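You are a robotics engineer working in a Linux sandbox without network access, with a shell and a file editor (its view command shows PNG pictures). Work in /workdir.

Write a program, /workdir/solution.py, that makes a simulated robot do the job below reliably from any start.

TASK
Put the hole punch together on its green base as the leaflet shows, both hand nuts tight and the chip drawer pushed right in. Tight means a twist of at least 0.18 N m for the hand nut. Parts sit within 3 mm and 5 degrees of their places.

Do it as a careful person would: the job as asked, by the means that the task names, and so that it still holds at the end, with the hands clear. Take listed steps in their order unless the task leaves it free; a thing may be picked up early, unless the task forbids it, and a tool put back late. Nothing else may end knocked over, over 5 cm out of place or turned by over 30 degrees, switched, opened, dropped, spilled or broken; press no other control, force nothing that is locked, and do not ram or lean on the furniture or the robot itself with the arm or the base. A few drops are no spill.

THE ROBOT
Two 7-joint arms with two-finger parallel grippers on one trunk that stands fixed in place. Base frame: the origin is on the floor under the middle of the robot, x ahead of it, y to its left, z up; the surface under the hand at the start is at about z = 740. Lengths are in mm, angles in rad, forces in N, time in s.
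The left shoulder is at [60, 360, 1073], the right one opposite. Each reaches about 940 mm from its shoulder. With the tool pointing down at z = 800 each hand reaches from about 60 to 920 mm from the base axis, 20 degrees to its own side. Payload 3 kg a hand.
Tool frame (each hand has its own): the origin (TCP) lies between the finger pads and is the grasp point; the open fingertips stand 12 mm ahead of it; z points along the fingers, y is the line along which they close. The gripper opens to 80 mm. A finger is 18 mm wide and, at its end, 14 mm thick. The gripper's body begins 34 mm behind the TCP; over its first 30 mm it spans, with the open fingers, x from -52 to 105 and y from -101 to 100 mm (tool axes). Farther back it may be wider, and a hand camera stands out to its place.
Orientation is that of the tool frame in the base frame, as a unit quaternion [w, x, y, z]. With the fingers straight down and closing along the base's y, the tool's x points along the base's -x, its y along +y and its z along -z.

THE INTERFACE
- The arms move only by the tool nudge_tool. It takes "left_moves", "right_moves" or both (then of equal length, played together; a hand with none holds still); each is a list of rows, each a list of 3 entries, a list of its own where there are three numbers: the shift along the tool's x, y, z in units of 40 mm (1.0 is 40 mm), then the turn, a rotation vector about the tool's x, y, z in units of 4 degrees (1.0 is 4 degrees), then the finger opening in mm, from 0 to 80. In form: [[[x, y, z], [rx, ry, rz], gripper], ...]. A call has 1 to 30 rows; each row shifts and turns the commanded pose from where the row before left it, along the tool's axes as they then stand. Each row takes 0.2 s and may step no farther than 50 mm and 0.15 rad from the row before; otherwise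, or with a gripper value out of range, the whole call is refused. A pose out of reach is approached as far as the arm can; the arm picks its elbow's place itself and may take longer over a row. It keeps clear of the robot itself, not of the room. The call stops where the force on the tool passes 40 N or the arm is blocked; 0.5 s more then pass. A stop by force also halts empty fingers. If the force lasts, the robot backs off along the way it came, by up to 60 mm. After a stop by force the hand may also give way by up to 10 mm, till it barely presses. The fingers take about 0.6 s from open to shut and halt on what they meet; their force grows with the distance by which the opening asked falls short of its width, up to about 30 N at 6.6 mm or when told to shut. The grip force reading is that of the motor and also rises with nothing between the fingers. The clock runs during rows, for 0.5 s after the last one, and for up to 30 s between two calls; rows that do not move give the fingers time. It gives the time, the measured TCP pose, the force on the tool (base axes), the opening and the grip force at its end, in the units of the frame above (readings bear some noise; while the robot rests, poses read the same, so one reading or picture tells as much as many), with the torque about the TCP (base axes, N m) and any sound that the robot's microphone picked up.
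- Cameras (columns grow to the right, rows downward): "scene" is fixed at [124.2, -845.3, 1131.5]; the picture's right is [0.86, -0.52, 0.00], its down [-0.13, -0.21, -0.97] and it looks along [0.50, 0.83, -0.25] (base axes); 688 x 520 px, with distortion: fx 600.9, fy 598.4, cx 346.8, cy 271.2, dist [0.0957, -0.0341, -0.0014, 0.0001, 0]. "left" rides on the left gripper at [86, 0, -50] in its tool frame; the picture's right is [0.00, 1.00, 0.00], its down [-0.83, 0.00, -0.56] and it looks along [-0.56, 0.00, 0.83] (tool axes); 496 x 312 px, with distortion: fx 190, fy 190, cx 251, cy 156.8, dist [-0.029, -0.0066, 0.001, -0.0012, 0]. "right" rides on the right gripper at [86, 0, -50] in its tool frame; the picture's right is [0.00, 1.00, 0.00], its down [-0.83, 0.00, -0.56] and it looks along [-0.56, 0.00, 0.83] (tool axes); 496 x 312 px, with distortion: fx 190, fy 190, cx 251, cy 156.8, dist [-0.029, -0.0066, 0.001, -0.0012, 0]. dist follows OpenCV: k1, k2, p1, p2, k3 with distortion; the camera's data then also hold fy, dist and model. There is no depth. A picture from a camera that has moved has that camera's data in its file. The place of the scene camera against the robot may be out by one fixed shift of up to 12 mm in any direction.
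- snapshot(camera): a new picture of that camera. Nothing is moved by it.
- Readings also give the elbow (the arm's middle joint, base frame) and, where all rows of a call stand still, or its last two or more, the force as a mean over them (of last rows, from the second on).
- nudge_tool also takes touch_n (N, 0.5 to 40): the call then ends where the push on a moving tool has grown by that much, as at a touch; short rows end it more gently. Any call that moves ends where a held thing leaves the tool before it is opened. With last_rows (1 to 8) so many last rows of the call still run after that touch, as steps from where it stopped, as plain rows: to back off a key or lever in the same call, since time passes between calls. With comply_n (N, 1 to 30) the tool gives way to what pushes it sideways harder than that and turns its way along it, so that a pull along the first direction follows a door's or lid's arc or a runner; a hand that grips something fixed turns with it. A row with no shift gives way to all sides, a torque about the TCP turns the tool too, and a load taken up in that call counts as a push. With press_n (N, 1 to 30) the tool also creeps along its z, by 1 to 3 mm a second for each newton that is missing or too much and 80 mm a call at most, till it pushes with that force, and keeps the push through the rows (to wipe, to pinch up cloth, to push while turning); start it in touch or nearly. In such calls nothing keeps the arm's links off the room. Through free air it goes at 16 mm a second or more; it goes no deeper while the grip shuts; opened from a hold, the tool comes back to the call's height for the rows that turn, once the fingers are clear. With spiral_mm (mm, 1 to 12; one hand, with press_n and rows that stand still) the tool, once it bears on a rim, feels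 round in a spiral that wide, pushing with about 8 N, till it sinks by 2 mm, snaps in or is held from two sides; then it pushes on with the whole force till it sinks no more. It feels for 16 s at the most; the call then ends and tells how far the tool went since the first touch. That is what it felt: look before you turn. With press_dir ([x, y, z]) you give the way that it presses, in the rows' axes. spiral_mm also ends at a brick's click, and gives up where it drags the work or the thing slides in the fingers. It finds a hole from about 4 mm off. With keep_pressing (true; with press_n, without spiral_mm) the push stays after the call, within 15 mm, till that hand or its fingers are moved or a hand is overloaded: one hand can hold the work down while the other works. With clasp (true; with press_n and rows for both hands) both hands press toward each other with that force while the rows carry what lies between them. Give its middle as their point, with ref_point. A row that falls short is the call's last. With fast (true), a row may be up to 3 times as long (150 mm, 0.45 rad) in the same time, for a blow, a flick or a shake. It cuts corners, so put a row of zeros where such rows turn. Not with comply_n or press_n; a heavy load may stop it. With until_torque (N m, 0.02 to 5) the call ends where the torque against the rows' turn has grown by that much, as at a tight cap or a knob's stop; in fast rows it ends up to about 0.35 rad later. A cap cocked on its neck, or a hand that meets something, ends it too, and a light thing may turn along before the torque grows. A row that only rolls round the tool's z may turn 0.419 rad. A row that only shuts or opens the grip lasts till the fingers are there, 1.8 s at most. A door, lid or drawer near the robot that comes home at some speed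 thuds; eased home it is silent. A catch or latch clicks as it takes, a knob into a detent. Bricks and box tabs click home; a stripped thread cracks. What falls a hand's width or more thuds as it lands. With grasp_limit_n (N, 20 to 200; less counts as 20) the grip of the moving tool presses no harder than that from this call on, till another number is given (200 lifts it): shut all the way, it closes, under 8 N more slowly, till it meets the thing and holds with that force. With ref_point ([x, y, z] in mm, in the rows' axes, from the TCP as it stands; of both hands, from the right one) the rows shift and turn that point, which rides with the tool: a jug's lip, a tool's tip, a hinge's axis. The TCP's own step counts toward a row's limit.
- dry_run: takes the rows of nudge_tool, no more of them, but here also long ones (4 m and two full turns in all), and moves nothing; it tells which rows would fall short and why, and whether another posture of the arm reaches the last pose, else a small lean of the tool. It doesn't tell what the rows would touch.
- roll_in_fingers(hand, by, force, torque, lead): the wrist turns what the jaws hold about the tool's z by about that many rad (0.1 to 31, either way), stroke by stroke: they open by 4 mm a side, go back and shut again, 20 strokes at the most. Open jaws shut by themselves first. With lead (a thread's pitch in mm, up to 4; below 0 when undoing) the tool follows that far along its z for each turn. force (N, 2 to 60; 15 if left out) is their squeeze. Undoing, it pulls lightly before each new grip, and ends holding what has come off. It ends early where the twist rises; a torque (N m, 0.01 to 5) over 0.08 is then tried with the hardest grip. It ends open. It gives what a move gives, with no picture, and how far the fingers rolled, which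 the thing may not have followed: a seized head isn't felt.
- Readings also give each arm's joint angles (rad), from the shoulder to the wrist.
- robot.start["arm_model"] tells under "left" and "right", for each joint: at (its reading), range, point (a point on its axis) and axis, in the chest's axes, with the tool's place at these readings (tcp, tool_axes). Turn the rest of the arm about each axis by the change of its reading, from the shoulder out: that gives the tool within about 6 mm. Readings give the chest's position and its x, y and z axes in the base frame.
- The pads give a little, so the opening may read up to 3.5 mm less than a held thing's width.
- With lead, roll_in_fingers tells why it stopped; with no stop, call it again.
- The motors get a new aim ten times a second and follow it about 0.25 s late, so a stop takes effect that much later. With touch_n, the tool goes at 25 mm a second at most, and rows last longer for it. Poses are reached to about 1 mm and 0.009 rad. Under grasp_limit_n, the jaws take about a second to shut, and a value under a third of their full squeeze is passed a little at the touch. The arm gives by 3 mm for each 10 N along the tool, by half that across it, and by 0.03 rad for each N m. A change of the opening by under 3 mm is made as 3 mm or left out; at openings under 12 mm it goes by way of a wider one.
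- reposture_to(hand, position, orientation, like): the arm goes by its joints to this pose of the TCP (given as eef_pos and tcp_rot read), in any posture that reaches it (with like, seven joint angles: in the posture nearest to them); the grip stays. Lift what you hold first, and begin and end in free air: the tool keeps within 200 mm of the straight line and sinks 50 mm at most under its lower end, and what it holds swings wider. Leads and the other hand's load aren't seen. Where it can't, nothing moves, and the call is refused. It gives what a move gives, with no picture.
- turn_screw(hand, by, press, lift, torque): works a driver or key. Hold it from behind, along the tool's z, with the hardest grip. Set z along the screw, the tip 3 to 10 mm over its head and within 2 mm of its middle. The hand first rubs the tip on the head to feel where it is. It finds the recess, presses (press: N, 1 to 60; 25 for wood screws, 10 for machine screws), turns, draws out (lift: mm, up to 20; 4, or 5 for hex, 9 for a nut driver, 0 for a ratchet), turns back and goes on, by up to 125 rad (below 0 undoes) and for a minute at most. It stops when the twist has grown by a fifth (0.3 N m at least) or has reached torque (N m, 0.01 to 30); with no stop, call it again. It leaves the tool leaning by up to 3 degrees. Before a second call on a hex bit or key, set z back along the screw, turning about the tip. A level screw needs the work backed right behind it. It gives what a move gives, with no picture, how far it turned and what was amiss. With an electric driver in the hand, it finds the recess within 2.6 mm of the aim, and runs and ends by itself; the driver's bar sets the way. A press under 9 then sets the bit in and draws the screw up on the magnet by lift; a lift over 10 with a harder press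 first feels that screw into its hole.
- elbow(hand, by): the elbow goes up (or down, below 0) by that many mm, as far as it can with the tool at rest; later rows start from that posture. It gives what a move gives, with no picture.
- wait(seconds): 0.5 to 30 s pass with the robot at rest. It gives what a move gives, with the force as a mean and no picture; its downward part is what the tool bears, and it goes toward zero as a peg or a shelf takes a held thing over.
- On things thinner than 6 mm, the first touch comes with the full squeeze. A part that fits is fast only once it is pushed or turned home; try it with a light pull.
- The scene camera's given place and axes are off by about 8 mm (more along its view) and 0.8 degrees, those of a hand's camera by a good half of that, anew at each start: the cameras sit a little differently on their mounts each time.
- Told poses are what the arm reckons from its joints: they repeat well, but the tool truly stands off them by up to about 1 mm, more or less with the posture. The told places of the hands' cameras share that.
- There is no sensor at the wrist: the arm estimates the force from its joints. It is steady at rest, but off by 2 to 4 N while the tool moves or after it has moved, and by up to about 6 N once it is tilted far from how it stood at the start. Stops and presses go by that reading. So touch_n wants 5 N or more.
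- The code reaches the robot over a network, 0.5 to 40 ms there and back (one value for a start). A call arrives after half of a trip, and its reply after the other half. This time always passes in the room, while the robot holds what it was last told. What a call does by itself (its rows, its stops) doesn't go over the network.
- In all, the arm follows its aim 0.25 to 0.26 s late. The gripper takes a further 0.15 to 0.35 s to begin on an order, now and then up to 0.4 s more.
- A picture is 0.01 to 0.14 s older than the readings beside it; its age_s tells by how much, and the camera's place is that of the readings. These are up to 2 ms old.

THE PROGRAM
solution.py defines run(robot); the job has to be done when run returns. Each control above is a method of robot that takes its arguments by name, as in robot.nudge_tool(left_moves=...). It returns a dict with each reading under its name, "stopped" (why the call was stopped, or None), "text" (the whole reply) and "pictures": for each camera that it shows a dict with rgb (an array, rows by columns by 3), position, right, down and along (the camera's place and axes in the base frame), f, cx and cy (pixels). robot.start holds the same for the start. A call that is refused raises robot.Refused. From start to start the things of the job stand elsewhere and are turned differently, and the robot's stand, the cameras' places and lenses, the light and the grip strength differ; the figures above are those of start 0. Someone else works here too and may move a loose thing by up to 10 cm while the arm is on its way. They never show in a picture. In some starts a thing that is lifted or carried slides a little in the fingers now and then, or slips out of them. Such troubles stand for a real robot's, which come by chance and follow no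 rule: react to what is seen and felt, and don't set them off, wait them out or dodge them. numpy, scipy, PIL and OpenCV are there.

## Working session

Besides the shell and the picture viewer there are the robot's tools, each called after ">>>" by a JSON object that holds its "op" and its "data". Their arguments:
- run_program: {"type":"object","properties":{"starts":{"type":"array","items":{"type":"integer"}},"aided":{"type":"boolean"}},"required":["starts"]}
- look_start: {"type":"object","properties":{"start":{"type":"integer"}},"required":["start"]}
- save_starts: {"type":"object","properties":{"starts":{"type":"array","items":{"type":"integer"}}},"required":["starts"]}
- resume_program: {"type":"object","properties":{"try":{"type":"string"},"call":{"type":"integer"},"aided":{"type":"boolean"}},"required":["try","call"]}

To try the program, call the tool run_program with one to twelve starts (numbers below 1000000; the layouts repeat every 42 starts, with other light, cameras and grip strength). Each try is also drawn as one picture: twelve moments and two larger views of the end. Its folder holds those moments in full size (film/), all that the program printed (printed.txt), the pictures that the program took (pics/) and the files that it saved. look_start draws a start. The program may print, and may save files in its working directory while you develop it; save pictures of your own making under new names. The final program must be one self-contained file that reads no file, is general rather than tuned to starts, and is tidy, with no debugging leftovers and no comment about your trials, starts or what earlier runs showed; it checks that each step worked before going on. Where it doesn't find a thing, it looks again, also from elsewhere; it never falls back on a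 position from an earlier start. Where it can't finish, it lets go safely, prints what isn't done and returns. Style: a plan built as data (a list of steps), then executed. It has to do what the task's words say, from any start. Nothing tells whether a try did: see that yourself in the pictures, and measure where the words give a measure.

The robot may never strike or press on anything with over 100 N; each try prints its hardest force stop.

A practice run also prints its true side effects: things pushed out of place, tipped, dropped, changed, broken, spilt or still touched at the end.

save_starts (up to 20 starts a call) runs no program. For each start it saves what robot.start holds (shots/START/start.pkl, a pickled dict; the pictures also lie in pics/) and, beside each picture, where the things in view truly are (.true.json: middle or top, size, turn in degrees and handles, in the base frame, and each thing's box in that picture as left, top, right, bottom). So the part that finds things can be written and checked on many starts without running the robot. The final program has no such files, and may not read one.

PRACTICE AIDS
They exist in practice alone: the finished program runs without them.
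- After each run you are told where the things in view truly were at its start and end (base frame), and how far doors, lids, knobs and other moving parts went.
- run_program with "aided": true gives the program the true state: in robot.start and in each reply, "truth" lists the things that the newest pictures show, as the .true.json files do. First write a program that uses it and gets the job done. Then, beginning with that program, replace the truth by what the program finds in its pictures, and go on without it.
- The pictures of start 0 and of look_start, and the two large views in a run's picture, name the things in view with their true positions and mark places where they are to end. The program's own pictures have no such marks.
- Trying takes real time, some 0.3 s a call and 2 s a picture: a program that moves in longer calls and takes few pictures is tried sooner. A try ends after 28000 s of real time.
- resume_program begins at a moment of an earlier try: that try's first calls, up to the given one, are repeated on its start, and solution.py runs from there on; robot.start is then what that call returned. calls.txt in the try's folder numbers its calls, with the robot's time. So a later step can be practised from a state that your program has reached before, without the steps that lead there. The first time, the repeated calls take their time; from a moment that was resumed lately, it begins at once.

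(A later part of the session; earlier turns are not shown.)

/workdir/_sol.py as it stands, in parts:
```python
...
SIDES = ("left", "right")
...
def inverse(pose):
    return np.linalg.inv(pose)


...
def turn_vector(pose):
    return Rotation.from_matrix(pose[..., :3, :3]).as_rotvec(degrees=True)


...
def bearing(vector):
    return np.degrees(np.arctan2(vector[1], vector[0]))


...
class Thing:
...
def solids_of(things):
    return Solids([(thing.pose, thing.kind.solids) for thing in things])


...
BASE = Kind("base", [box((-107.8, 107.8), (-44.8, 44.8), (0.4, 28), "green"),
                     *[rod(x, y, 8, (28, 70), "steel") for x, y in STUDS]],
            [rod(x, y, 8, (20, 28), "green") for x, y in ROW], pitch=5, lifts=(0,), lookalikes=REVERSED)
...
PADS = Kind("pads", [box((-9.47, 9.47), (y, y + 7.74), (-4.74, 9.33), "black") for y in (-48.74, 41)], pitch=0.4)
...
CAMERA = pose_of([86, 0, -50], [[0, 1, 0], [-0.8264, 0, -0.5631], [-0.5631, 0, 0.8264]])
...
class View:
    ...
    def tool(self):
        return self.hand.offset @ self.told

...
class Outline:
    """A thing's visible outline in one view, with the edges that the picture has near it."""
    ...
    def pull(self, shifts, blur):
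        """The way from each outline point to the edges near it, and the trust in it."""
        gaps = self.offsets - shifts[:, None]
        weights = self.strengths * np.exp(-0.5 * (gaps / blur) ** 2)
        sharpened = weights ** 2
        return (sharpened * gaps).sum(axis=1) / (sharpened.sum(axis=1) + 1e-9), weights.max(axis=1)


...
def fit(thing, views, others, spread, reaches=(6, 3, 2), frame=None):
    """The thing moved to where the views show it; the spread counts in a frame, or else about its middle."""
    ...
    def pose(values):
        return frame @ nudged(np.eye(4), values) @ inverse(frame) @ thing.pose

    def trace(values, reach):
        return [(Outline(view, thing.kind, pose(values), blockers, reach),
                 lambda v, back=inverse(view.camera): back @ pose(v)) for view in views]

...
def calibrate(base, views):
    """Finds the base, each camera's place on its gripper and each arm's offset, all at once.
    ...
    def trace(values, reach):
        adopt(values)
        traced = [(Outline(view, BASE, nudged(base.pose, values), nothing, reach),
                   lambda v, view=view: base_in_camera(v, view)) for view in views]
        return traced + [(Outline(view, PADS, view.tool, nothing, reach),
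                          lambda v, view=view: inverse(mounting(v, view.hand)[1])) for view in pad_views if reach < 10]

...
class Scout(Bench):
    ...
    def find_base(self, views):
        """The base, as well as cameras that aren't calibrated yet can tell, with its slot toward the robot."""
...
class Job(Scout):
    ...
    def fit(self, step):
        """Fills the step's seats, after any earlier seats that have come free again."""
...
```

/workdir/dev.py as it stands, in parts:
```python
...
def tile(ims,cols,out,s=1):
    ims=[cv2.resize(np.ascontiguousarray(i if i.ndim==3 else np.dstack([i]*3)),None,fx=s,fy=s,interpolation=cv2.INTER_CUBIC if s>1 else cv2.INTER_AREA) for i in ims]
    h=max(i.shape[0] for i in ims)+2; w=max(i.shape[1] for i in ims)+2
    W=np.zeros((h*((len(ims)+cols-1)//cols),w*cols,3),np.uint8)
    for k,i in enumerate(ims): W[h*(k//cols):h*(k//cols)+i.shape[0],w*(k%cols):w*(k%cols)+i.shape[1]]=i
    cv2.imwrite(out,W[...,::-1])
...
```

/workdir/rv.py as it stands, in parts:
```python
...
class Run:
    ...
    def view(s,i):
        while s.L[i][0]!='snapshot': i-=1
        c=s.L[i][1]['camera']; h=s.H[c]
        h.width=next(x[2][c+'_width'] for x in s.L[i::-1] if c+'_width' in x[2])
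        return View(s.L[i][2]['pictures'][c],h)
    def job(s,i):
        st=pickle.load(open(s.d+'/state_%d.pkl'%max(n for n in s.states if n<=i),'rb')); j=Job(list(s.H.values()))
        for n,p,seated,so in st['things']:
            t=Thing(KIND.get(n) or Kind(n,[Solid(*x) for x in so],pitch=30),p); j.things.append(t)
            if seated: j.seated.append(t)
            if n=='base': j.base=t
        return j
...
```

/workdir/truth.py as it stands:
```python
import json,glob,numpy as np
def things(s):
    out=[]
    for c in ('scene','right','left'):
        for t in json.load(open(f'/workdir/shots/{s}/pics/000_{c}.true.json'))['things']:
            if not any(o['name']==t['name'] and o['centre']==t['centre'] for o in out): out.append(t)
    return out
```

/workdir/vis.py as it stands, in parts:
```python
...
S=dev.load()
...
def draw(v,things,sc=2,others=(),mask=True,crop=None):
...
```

```bash
cd /workdir && cat vis.py dev.py | head -120
```

```text
import dev,glob,numpy as np,cv2,pickle,time,sys
from truth import things
S=dev.load()
class R: pass
def survey(s,d=None):
    L=dev.readlog(d or glob.glob(f'runs/*_start{4200+s}')[0]); r=R(); r.start=L[0][2]
    H={k:S.Hand(r,k) for k in S.SIDES}; V=[]
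    for c,p,rep in dev.pics(L):
        V.append(S.View(p,H[c]))
    for k,h in H.items():
        h.table_tint=S.commonest(np.concatenate([S.tints(v.rgb[:200:4,::4]).reshape(-1,3) for v in V if v.hand is h]),[.02,.02,.3])
    return H,V,L
def draw(v,things,sc=2,others=(),mask=True,crop=None):
    im=cv2.resize(np.clip(v.rgb*(170/np.exp(v.hand.table_tint[2])),0,255).astype(np.uint8),None,fx=sc,fy=sc,interpolation=cv2.INTER_CUBIC)
    if mask:
        for c in cv2.findContours(cv2.resize((v.open_pixels()>.5).astype(np.uint8),None,fx=sc,fy=sc,interpolation=0),1,1)[0]: cv2.drawContours(im,[c],0,(0,255,255),1)
    A=[]
    for t in things:
        o=S.Outline(v,t.kind,t.pose,S.solids_of([x for x in [*things,*others] if x is not t]),2)
        if not len(o.points): continue
        g,w=o.pull(np.zeros(len(o.points)),.6); A.append(o.anchors)
        for a,ww in zip(o.anchors,w):
            x,y=np.round((a+.5)*sc-.5).astype(int); im[max(y-1,0):y+1,max(x-1,0):x+1]=(0,255,0) if ww>.25 else (255,0,255)
    if crop:
        c=(v.project(things[0].middle)*sc).astype(int); im=cv2.getRectSubPix(im,(crop,crop),(float(c[0]),float(c[1])))
    return im
CAL=pickle.load(open('/workdir/cal4.pkl','rb'))
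def calibrated(s):
    H,V,L=survey(s)
    for k in H: H[k].offset,H[k].mount=CAL[s][1][k]
    return H,V,L,S.Thing(S.BASE,CAL[s][2])
def truths(L,s=None):
    out=[]
    for t in [t for n,k,r in L for t in r.get('truth',[])]+(things(s) if s is not None else []):
        if not any(o['name']==t['name'] and np.linalg.norm(np.subtract(o['centre'],t['centre']))<4 for o in out): out.append(t)
    return out
TR=pickle.load(open('/workdir/truth.pkl','rb'))
KN={'die plate':S.DIE,'guide block':S.GUIDE,'brass spacer':S.SPACER,'return spring':S.SPRING,'punch pin':S.PIN,'press bar':S.BAR,'chip drawer':S.DRAWER,'hand nut':S.NUT}
def true_thing(t):
    k=KN[t['name']]; R=S.spin(S.Z,t['yaw'])
    if t['tilt']>60: R=R@S.spin(S.X,t['tilt'])
    th=S.Thing(k,S.shift(*t['centre'])@R@S.shift(*-k.middle)); return th
def true_things(s,T=None):
    T=[true_thing(t) for t in (T or TR[s]) if t['name'] in KN]
    a,b=sorted([t for t in T if t.kind is S.SPACER],key=lambda t:t.pose[0,3])
    board=S.Thing(S.BOARD,S.shift(*b.pose[:2,3],740)@S.spin(S.Z,S.bearing(b.pose[:3,0])+90)@S.shift(22,46,0))
    d=[t for t in T if t.kind is S.DIE][0]; rest=S.Thing(S.REST,d.pose@S.shift(0,38,-8))
    return T+[board,rest]
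def best_views(V,t,others,n=4):
    sc=[]
    for v in V:
        p=S.apply(t.pose,t.kind.points[::max(1,len(t.kind.points)//40)]); e=v.camera[:3,3]
        sc.append((v.shows(v.project(p))&~S.solids_of(others).crossed(p,e)).mean()**2/np.linalg.norm(t.middle-e))
    return [V[i] for i in np.argsort(sc)[::-1][:n] if sc[i]>0]
KIND={k.name:k for k in (S.BASE,S.BOARD,S.DIE,S.GUIDE,S.REST,S.BAR,S.DRAWER,S.NUT,S.SPACER,S.SPRING,S.PIN)}
def scene(s): return [S.Thing(KIND.get(n) or S.Kind(n,so,pitch=30),p) for n,p,so in pickle.load(open(f'/workdir/scenes/{s}.pkl','rb'))]
import glob,pickle,numpy as np,cv2,time,types
np.set_printoptions(precision=2,suppress=True,linewidth=220)
def load(upto='99'):
    m=types.ModuleType('sol'); import sys; sys.modules['sol']=m
    src=''.join(open(f).read() for f in sorted(glob.glob('/workdir/src/*.py')) if f.split('/')[-1][:2]<=upto)
    open('/workdir/_sol.py','w').write(src)
    m.note=lambda *a:None; m.truth=lambda *a:None
    exec(compile(src,'/workdir/_sol.py','exec'),m.__dict__); return m
def tile(ims,cols,out,s=1):
    ims=[cv2.resize(np.ascontiguousarray(i if i.ndim==3 else np.dstack([i]*3)),None,fx=s,fy=s,interpolation=cv2.INTER_CUBIC if s>1 else cv2.INTER_AREA) for i in ims]
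    h=max(i.shape[0] for i in ims)+2; w=max(i.shape[1] for i in ims)+2
    W=np.zeros((h*((len(ims)+cols-1)//cols),w*cols,3),np.uint8)
    for k,i in enumerate(ims): W[h*(k//cols):h*(k//cols)+i.shape[0],w*(k%cols):w*(k%cols)+i.shape[1]]=i
    cv2.imwrite(out,W[...,::-1])
def readlog(d):
    L=pickle.load(open(d+'/log.pkl','rb'))
    for n,k,r in L:
        for p in r.get('pictures',{}).values(): p['rgb']=cv2.imdecode(p['rgb'],1)
    return L
def pics(L): return [(k['camera'],r['pictures'][k['camera']],r) for n,k,r in L if n=='snapshot']
```

```bash
cd /workdir && cat > t9.py <<'E'
from rv import *
ims=[]
for name in sys.argv[1:]:
    r=Run(name); V=[r.view(i) for i in range(3,35) if r.L[i][0]=='snapshot']
    for side in SIDES:
        own=[v for v in V if v.hand.side==side]
        p=copy.copy(own[0]); p.rgb=np.mean([v.rgb for v in own],axis=0); p.maps={'open':np.ones(p.rgb.shape[:2],np.float32)}
        im=draw(p,[Thing(PADS,p.tool)],sc=5,mask=False)
        o=Outline(p,PADS,p.tool,solids_of([]),2); c=o.anchors; 
        for k in (c[c[:,0]<250],c[c[:,0]>250]):
            m=k.mean(0)*5; ims.append(cv2.getRectSubPix(im,(340,340),(float(m[0]),float(m[1]))))
        print(name,side,o.pull(np.zeros(len(c)),.6)[1].mean())
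dev.tile(ims,4,'v/a.png')
E
python t9.py 031_start41 031_start2 031_start6
```

```text
031_start41 left 0.8834631041928542
031_start41 right 0.6913369202369939
031_start2 left 0.9039811469331418
031_start2 right 0.8142336827949799
031_start6 left 0.8435871434434841
031_start6 right 0.859823844312503
```

View /workdir/v/a.png

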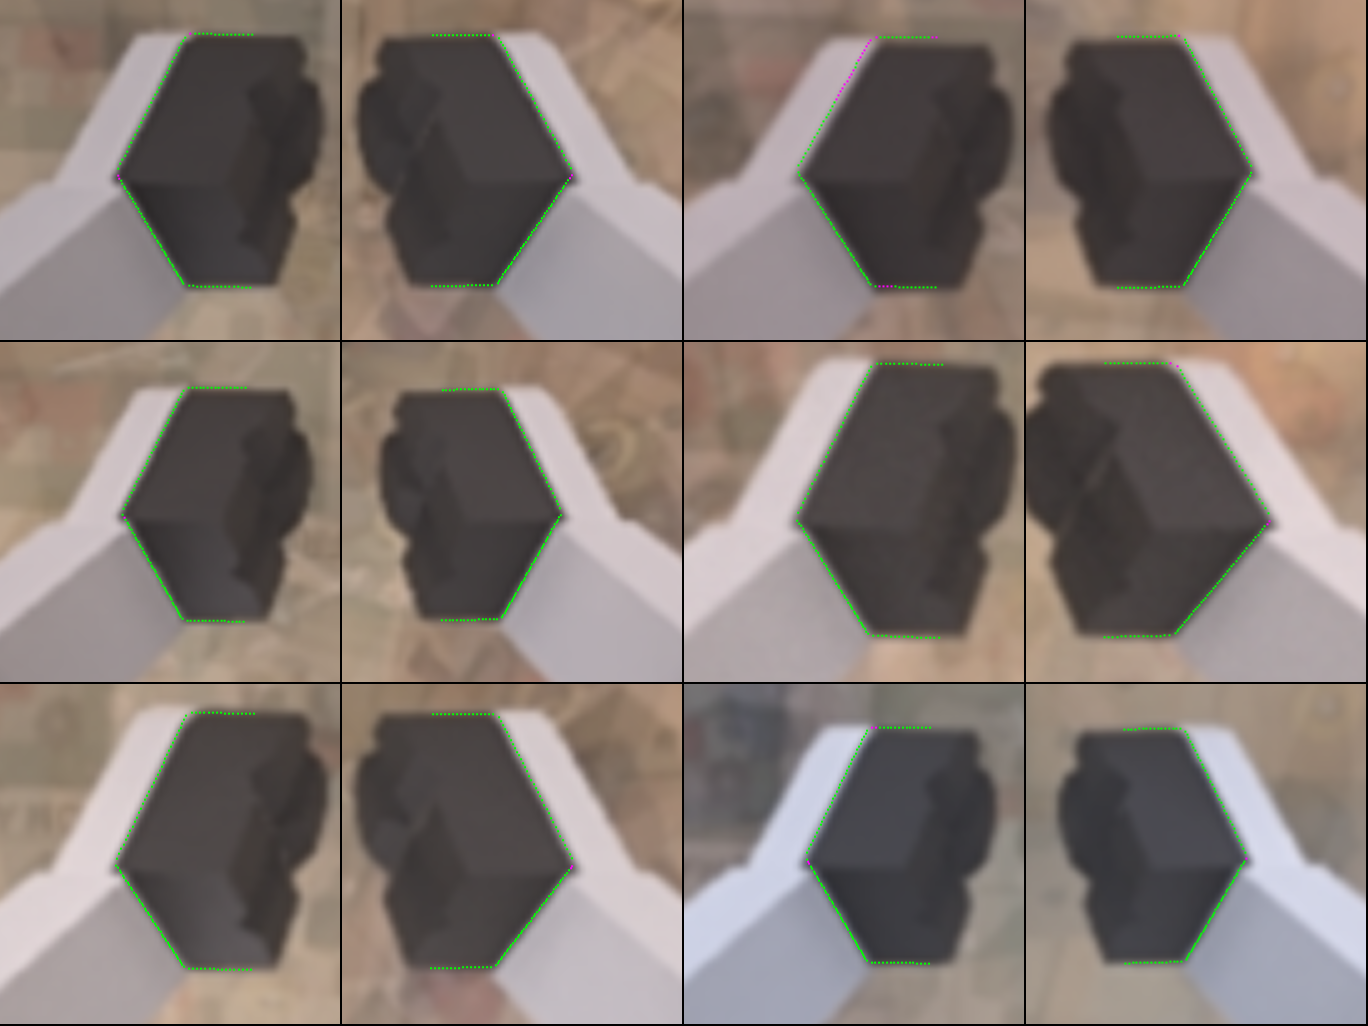

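```bash
cd /workdir && cat > t9.py <<'E'
from rv import *
import resource
r=Run(sys.argv[1]); V=[r.view(i) for i in range(3,35) if r.L[i][0]=='snapshot']
j=r.job(34); ims=[]
for v in V:
    o=Outline(v,BASE,j.base.pose,solids_of([]),2)
    print(v.hand.side,len(o.points),o.pull(np.zeros(len(o.points)),.6)[1].mean().round(2) if len(o.points) else 0, v.tool[:3,3].round())
    if v.hand.side=='right': ims.append(draw(v,[j.base],sc=1.4))
dev.tile(ims[:6],2,'v/a.png')
for h in r.H.values(): h.offset,h.mount=np.eye(4),CAMERA
for v in V: v.maps.pop('open',None)
g=j.find_base(V); print(g.pose[:3,3],bearing(g.pose[:3,0]))
for g in (g,j.base):
    b=calibrate(g,V); print(b.pose[:3,3],b.support,*[(s[0],h.offset[:3,3].round(1),(inverse(CAMERA)@h.mount)[:3,3].round(1),turn_vector(inverse(CAMERA)@h.mount).round(1)) for s,h in r.H.items()])
E
python t9.py 031_start41
```

```text
right 179 0.39 [533.  79. 887.]
right 278 0.37 [667.  98. 884.]
right 271 0.41 [686.  77. 876.]
right 234 0.33 [723.  92. 885.]
right 149 0.33 [ 698. -133.  901.]
right 128 0.41 [ 531. -149.  886.]
right 52 0.34 [ 564. -331.  916.]
right 0 0 [ 770. -294.  917.]
left 219 0.52 [536. 121. 887.]
left 278 0.53 [666. 100. 884.]
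left 271 0.51 [684. 120. 873.]
left 240 0.46 [721. 110. 882.]
left 180 0.51 [699. 330. 899.]
left 192 0.53 [541. 350. 900.]
left 8 0.85 [708. 366. 917.]
[679.41 101.6  740.  ] -89.8090926357429
[679.95  99.29 740.  ] 0.49435262793087825 ('l', array([-0.1,  0.7,  0.6]), array([-3.1,  2. ,  3.9]), array([-0.3,  0.2, -0.2])) ('r', array([ 0.1, -0.7,  2.2]), array([2. , 4.9, 3.6]), array([-0.6, -0.4, -0. ]))
[679.95  99.29 740.  ] 0.4942979427054407 ('l', array([-0.1,  0.7,  0.6]), array([-3.1,  2. ,  3.9]), array([-0.3,  0.2, -0.2])) ('r', array([ 0.1, -0.7,  2.2]), array([2. , 4.9, 3.6]), array([-0.6, -0.4, -0. ]))
```

View /workdir/v/a.png

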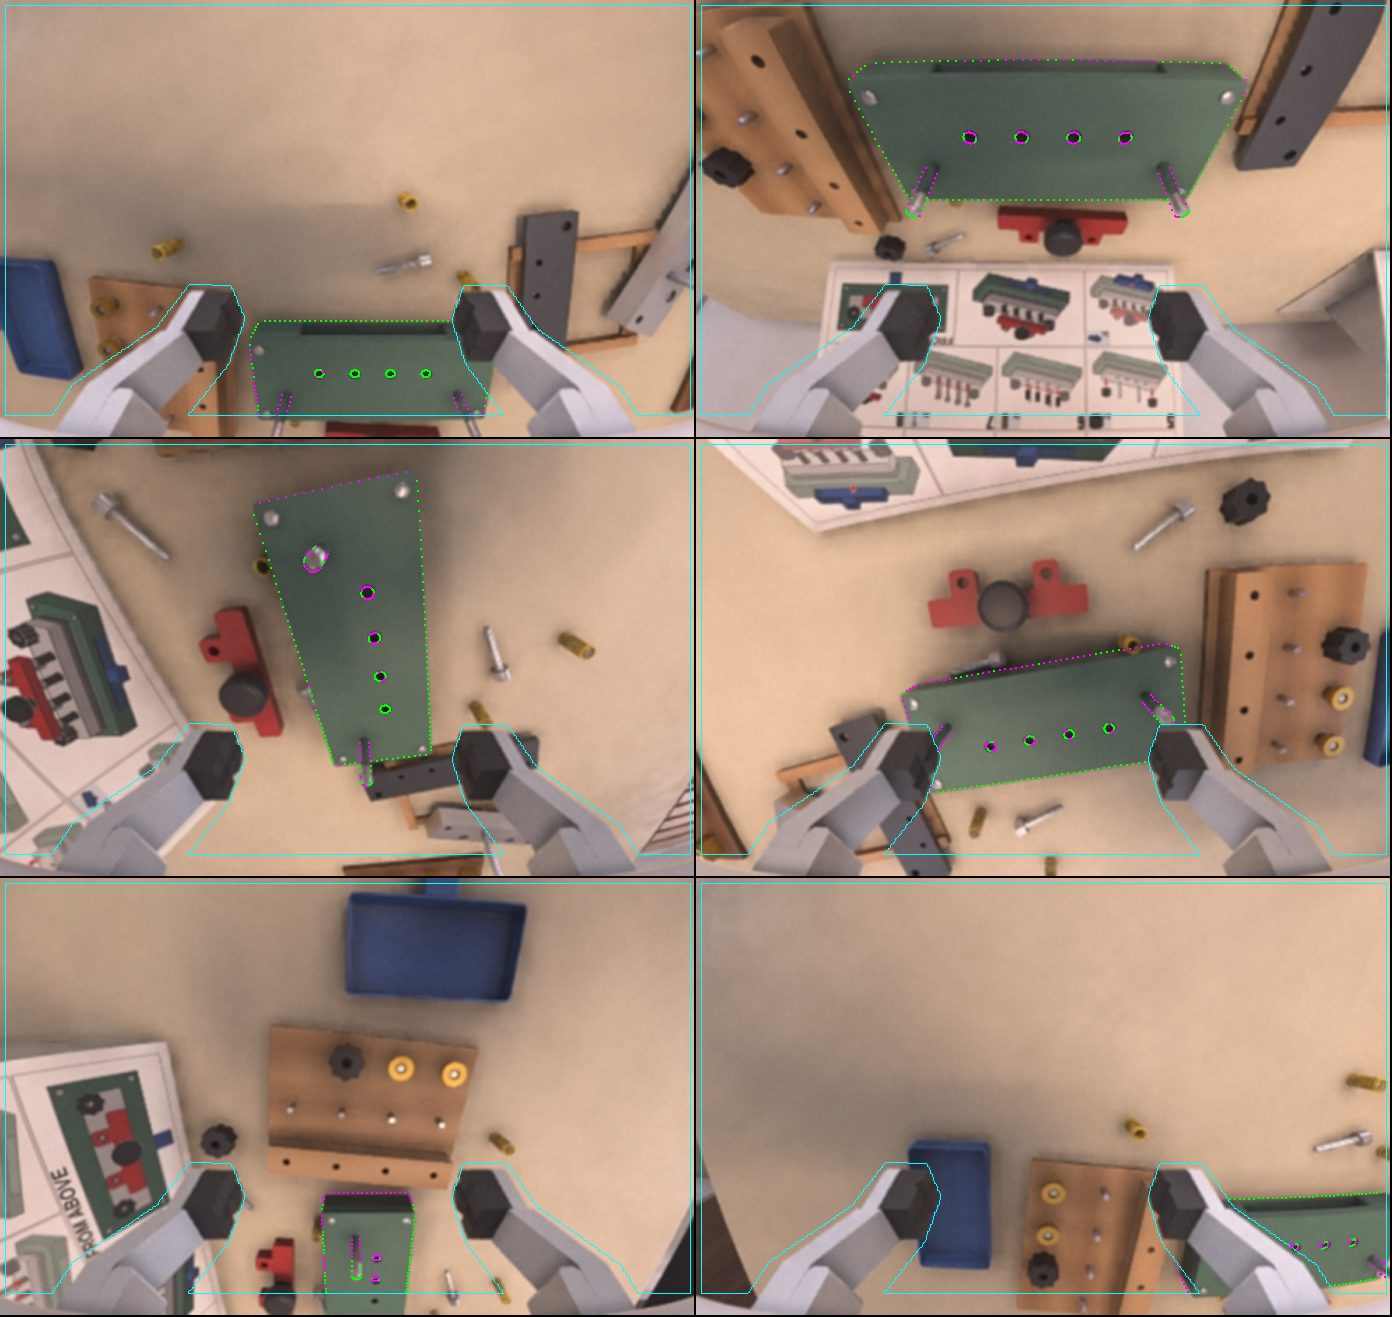

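```bash
cd /workdir && cat > t9.py <<'E'
from rv import *
r=Run(sys.argv[1]); V=[r.view(i) for i in range(3,35) if r.L[i][0]=='snapshot']
j=r.job(34)
for s in SIDES:
    p=next(x[2]['pictures'][s] for x in r.L if x[0]=='snapshot' and s in x[2]['pictures']); print({k:v for k,v in p.items() if k not in('rgb','position','right','down','along')})
print([ (x[1]['camera'][0],round(x[2]['pictures'][x[1]['camera']].get('age_s'),2)) for x in r.L[:35] if x[0]=='snapshot'])
# per view pose refit
for v in V:
    t=fit(j.base,[v],[],(3,3,3,1,1,1),(4,3,2,2),v.tool)
    d=inverse(v.tool)@j.base.pose@inverse(t.pose)@v.tool
    print(v.hand.side[0],'%.2f'%t.support,d[:3,3].round(1),turn_vector(d).round(2),'world',(v.tool@d)[:3,3]-v.tool[:3,3])
E
python t9.py 031_start41; python t9.py 031_start6
```

```text
{'f': 190.0, 'cx': 251.0, 'cy': 156.8, 'fy': 190.0, 'dist': array([-0.03, -0.01,  0.  , -0.  ,  0.  ]), 'model': 'radial', 'age_s': 0.03}
{'f': 190.0, 'cx': 251.0, 'cy': 156.8, 'fy': 190.0, 'dist': array([-0.03, -0.01,  0.  , -0.  ,  0.  ]), 'model': 'radial', 'age_s': 0.034}
[('l', 0.03), ('r', 0.03), ('r', 0.03), ('r', 0.03), ('r', 0.05), ('r', 0.04), ('r', 0.03), ('r', 0.03), ('r', 0.04), ('r', 0.04), ('l', 0.04), ('l', 0.05), ('l', 0.02), ('l', 0.03), ('l', 0.03), ('l', 0.05), ('l', 0.03)]
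r 0.48 [-2.3  0.1  0.2] [-0.22  0.38  0.09] world [ 2.06  0.09 -0.99]
r 0.51 [-1.7 -0.6 -0.3] [-0.23  0.54 -0.  ] world [ 1.56 -0.61  0.72]
r 0.55 [-2.2 -0.4  0.3] [-0.31  0.6  -0.04] world [ 0.79  2.04 -0.46]
r 0.45 [-2.8  1.3 -0.2] [0.03 0.71 0.26] world [-2.88 -0.83 -0.91]
r 0.48 [-2.6 -0.3 -1.3] [-0.22  0.92 -0.16] world [0.27 2.81 0.58]
r 0.53 [-0.6 -0.4 -1.7] [0.08 0.56 0.15] world [ 1.11 -0.39  1.44]
r 0.44 [ 0.  -0.4  0.4] [ 0.15 -0.02  0.23] world [-0.17 -0.43 -0.39]
r 0.00 [-0.  0.  0.] [ 0. -0. -0.] world [0. 0. 0.]
l 0.53 [ 0.  -0.3 -0.3] [ 0.01  0.09 -0.12] world [ 0.09 -0.29  0.28]
l 0.55 [ 0.5 -0.3 -0.2] [-0.15 -0.16 -0.13] world [-0.58 -0.34  0.07]
l 0.55 [-0.5  0.9  0.1] [0.36 0.14 0.  ] world [ 0.93 -0.38 -0.17]
l 0.49 [-0.3 -0.5 -0.4] [-0.    0.23 -0.23] world [-0.55  0.44  0.29]
l 0.54 [ 0.  -0.3 -1.5] [-0.03  0.28 -0.05] world [-0.36 -0.35  1.46]
l 0.53 [ 0.7  0.2 -1.1] [-0.06  0.16 -0.1 ] world [-0.44  0.23  1.24]
l 0.87 [-0.1 -0.1 -0. ] [ 0.    0.03 -0.04] world [0.12 0.03 0.01]
{'f': 190.0, 'cx': 251.0, 'cy': 156.8, 'fy': 190.0, 'dist': array([-0.03, -0.01,  0.  , -0.  ,  0.  ]), 'model': 'radial', 'age_s': 0.029}
{'f': 190.0, 'cx': 251.0, 'cy': 156.8, 'fy': 190.0, 'dist': array([-0.03, -0.01,  0.  , -0.  ,  0.  ]), 'model': 'radial', 'age_s': 0.034}
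[('l', 0.03), ('r', 0.03), ('r', 0.03), ('r', 0.04), ('r', 0.02), ('r', 0.02), ('r', 0.03), ('r', 0.04), ('r', 0.03), ('r', 0.04), ('l', 0.03), ('l', 0.02), ('l', 0.04), ('l', 0.03), ('l', 0.02), ('l', 0.02), ('l', 0.04)]
r 0.48 [-0.1  0.4 -0.8] [0.05 0.27 0.06] world [0.37 0.44 0.71]
r 0.51 [-0.1  0.2 -0.1] [0.09 0.02 0.04] world [0.1  0.16 0.13]
r 0.56 [-0.3 -0.4  0.4] [-0.25  0.04 -0.08] world [ 0.39  0.19 -0.39]
r 0.43 [ 0.9 -1.   0.2] [-0.23 -0.25 -0.36] world [1.08 0.81 0.13]
r 0.53 [-0.3 -0.4 -2.3] [ 0.01  0.58 -0.09] world [0.4  0.92 2.1 ]
r 0.49 [ 0.   0.1 -0.3] [0.03 0.04 0.02] world [0.11 0.05 0.31]
r 0.70 [ 0.3 -0.1  0.2] [-0.02  0.09  0.13] world [-0.38 -0.12 -0.05]
r 0.00 [-0. -0.  0.] [ 0. -0.  0.] world [ 0. -0.  0.]
l 0.51 [-0.4  0.1 -1.4] [ 0.02  0.45 -0.03] world [0.9  0.11 1.17]
l 0.51 [ 0.4  0.4 -0. ] [ 0.18 -0.14  0.06] world [-0.39  0.42 -0.1 ]
l 0.55 [-0.3  0.6  0.1] [0.27 0.02 0.02] world [ 0.65 -0.14 -0.16]
l 0.48 [ 0.8 -0.4  0.1] [-0.03 -0.24 -0.18] world [0.67 0.52 0.21]
l 0.50 [ 0.3  0.3 -1.7] [-0.09  0.33  0.1 ] world [ 0.24 -0.15  1.68]
l 0.52 [-0.8  0.7 -0.8] [0.05 0.33 0.13] world [0.98 0.72 0.55]
l 0.41 [-0.2 -0.2 -0.1] [ 0.04 -0.01 -0.05] world [0.24 0.07 0.02]
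```

```bash
cd /workdir && cat > t9.py <<'E'
from rv import *
r=Run(sys.argv[1]); V=[r.view(i) for i in range(3,35) if r.L[i][0]=='snapshot']
j=r.job(34)
old=S.settle
def run(reaches):
    def st(trace,spread,_):
        def tr(v,reach):
            t=trace(v,reach); print('  ',reach,v[15:].round(1),[round(float(o.pull(np.zeros(len(o.points)),.6)[1].mean()),2) for o,_ in t if len(o.points) and o.view.hand.side=='right'])
            return t
        return old(tr,spread,reaches)
    S.settle=st
    b=calibrate(j.base,V); print(reaches,b.support)
run((16,10,6,6,3,2,2,2))
run((16,10,10,8,8,6,6,6,4,3,2))
E
python t9.py 031_start41
```

```text
   16 [0. 0. 0. 0. 0. 0. 0. 0. 0.] [0.09, 0.02, 0.15, 0.06, 0.23, 0.05, 0.02]
   10 [-2.9  2.7  3.1 -0.2  0.1 -0.2 -0.1  0.6  0.2] [0.46, 0.47, 0.54, 0.42, 0.45, 0.49, 0.37]
   6 [-3.   2.5  3.3 -0.3  0.1 -0.2 -0.1  0.8  0.1] [0.49, 0.5, 0.55, 0.43, 0.45, 0.49, 0.38, 0.03]
   6 [-3.1  2.   3.9 -0.3  0.2 -0.2 -0.1  0.6  0.6] [0.42, 0.4, 0.46, 0.36, 0.36, 0.44, 0.36, 0.48]
   3 [-3.1  2.   3.9 -0.3  0.2 -0.2 -0.1  0.6  0.6] [0.4, 0.34, 0.43, 0.33, 0.34, 0.4, 0.34, 0.67]
   2 [-3.1  2.   3.9 -0.3  0.2 -0.2 -0.1  0.7  0.6] [0.39, 0.37, 0.42, 0.33, 0.33, 0.42, 0.35, 0.66]
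   2 [-3.1  2.   3.9 -0.3  0.2 -0.2 -0.1  0.7  0.6] [0.39, 0.37, 0.41, 0.34, 0.33, 0.41, 0.34, 0.69]
   2 [-3.1  2.   3.9 -0.3  0.2 -0.2 -0.1  0.7  0.6] [0.39, 0.37, 0.41, 0.33, 0.34, 0.41, 0.34, 0.71]
(16, 10, 6, 6, 3, 2, 2, 2) 0.4954926338849816
   16 [0. 0. 0. 0. 0. 0. 0. 0. 0.] [0.09, 0.02, 0.15, 0.06, 0.23, 0.05, 0.02]
   10 [-2.9  2.7  3.1 -0.2  0.1 -0.2 -0.1  0.6  0.2] [0.46, 0.47, 0.54, 0.42, 0.45, 0.49, 0.37]
   10 [-3.   2.5  3.3 -0.3  0.1 -0.2 -0.1  0.8  0.1] [0.49, 0.5, 0.55, 0.43, 0.45, 0.49, 0.38]
   8 [-3.   2.5  3.3 -0.3  0.1 -0.2 -0.1  0.8  0.1] [0.49, 0.5, 0.55, 0.43, 0.45, 0.49, 0.38, 0.03]
   8 [-3.1  2.   3.9 -0.3  0.2 -0.2 -0.1  0.6  0.6] [0.38, 0.33, 0.44, 0.34, 0.33, 0.36, 0.31, 0.65]
   6 [-3.1  2.   3.9 -0.3  0.2 -0.2 -0.1  0.6  0.6] [0.4, 0.32, 0.43, 0.33, 0.34, 0.4, 0.34, 0.67]
   6 [-3.1  2.   3.9 -0.3  0.2 -0.2 -0.1  0.6  0.6] [0.4, 0.34, 0.43, 0.33, 0.34, 0.4, 0.34, 0.66]
   6 [-3.1  2.   3.9 -0.3  0.2 -0.2 -0.1  0.6  0.6] [0.4, 0.34, 0.43, 0.33, 0.34, 0.4, 0.34, 0.66]
   4 [-3.1  2.   3.9 -0.3  0.2 -0.2 -0.1  0.6  0.6] [0.4, 0.34, 0.43, 0.33, 0.34, 0.4, 0.34, 0.66]
   3 [-3.1  2.   3.9 -0.3  0.2 -0.2 -0.1  0.7  0.6] [0.39, 0.37, 0.42, 0.33, 0.34, 0.41, 0.34, 0.66]
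   2 [-3.1  2.   3.9 -0.3  0.2 -0.2 -0.1  0.7  0.6] [0.39, 0.37, 0.42, 0.33, 0.33, 0.41, 0.34, 0.67]
(16, 10, 10, 8, 8, 6, 6, 6, 4, 3, 2) 0.49475387077266125
```

```bash
cd /workdir && cat > t9.py <<'E'
from rv import *
import glob
for d in sorted(glob.glob('runs/031_*/cal.pkl'))+sorted(glob.glob('runs/028_*/cal.pkl')):
    r=Run(d.split('/')[1]); V=[r.view(i) for i in range(3,35) if r.L[i][0]=='snapshot']
    j=r.job(34); old=S.settle
    S.settle=lambda t,s,_: old(lambda v,re:[x for x in t(v,re) if x[0].view in V],s,(16,10,6,3,2))
    b=calibrate(j.base,V); S.settle=old
    out=[]
    for side in SIDES:
        own=[v for v in V if v.hand.side==side]; h=r.H[side]
        p=copy.copy(own[0]); p.rgb=np.mean([v.rgb for v in own],axis=0); p.maps={'open':np.ones(p.rgb.shape[:2],np.float32)}
        t=fit(Thing(PADS,p.tool),[p],[],(3,3,3,.01,.01,.5),(10,6,4,3,2),p.tool); e=inverse(p.tool)@t.pose
        out+=[side[0],'off',h.offset[:3,3].round(1),'pads',e[:3,3].round(1),'%.2f'%t.support]
    print(d[5:-8],b.pose[:2,3].round(1),'%.2f'%b.support,*out,flush=True)
E
python t9.py
```

```text
031_start1 [680.1  99.6] 0.50 l off [ 1.   0.1 -0.4] pads [ 0.  -0.1 -0.3] 0.88 r off [-1.  -0.1 -0.5] pads [-1.5 -0.2 -0.8] 0.87
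031_start10 [579.3  50.9] 0.51 l off [-0.4 -0.3 -0. ] pads [ 0.3 -0.1 -0.1] 0.89 r off [0.4 0.3 0.3] pads [-0.2  0.1 -0.3] 0.91
031_start2 [679.7  -0.5] 0.50 l off [ 0.2 -0.5 -1.4] pads [0.1 0.2 0. ] 0.91 r off [-0.3  0.5  1.2] pads [0.2 0.2 0.4] 0.87
031_start27 [579.5  99.8] 0.53 l off [ 0.2 -0.3 -0.5] pads [0.1 0.2 0.3] 0.85 r off [-0.2  0.3  0.4] pads [-0.3  0.4  0. ] 0.82
031_start29 [579.8 -50.7] 0.51 l off [ 0.7  0.1 -0.8] pads [ 0.1  0.1 -0.1] 0.88 r off [-0.7 -0.1 -0.4] pads [ 0.1  0.2 -0.6] 0.87
031_start41 [679.9  99.5] 0.50 l off [-0.1  0.9 -0. ] pads [-0.1  0.1 -0.7] 0.88 r off [ 0.1 -0.9  0.6] pads [-2.7  0.1 -1.5] 0.88
031_start5 [679.9  50.1] 0.51 l off [-0.4  0.8 -0.1] pads [-0.2 -0.1  0.4] 0.87 r off [ 0.4 -0.8  0.5] pads [-0.   0.1  0.1] 0.89
031_start6 [579.9  50.4] 0.50 l off [-0.5 -0.7 -0.9] pads [ 0.   0.2 -0.1] 0.84 r off [0.5 0.7 0.1] pads [-0.4  0.1 -0.1] 0.87
031_start9 [680.4  49.7] 0.50 l off [ 0.3  0.6 -1. ] pads [-0.   0.2  0.2] 0.89 r off [-0.3 -0.6  0.3] pads [-0.2  0.   0.2] 0.91
028_start1 [680.2  99.6] 0.50 l off [0.9 0.1 0.3] pads [ 0.2 -0.1  0.5] 0.88 r off [-0.9 -0.1 -0.3] pads [-1.4 -0.2 -0.7] 0.87
028_start11 [630.5  50.1] 0.49 l off [-0.3  0.5 -0.8] pads [0.3 0.2 0.4] 0.74 r off [ 0.3 -0.5 -0.1] pads [-0.2  0.  -0.1] 0.79
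028_start14 [579.5  -1. ] 0.51 l off [ 0.9 -0.5 -0.1] pads [0.  0.1 0.1] 0.87 r off [-0.9  0.5  0.1] pads [-0.1  0.1 -0.6] 0.78
028_start17 [629.5  99.8] 0.45 l off [-0.5  0.4  0.3] pads [-0.2  0.3  0.7] 0.87 r off [ 0.5 -0.4  0.4] pads [-0.1  0.2  0.1] 0.86
028_start22 [579.2 100.4] 0.51 l off [-0.7 -0.3 -0.3] pads [0.1 0.2 0.1] 0.86 r off [0.7 0.3 0.3] pads [ 0.1  0.2 -0.2] 0.89
028_start5 [679.9  50.1] 0.51 l off [-0.4  0.8 -0.3] pads [-0.1 -0.   0.4] 0.87 r off [ 0.4 -0.8  0.5] pads [-0.   0.1  0.1] 0.89
```

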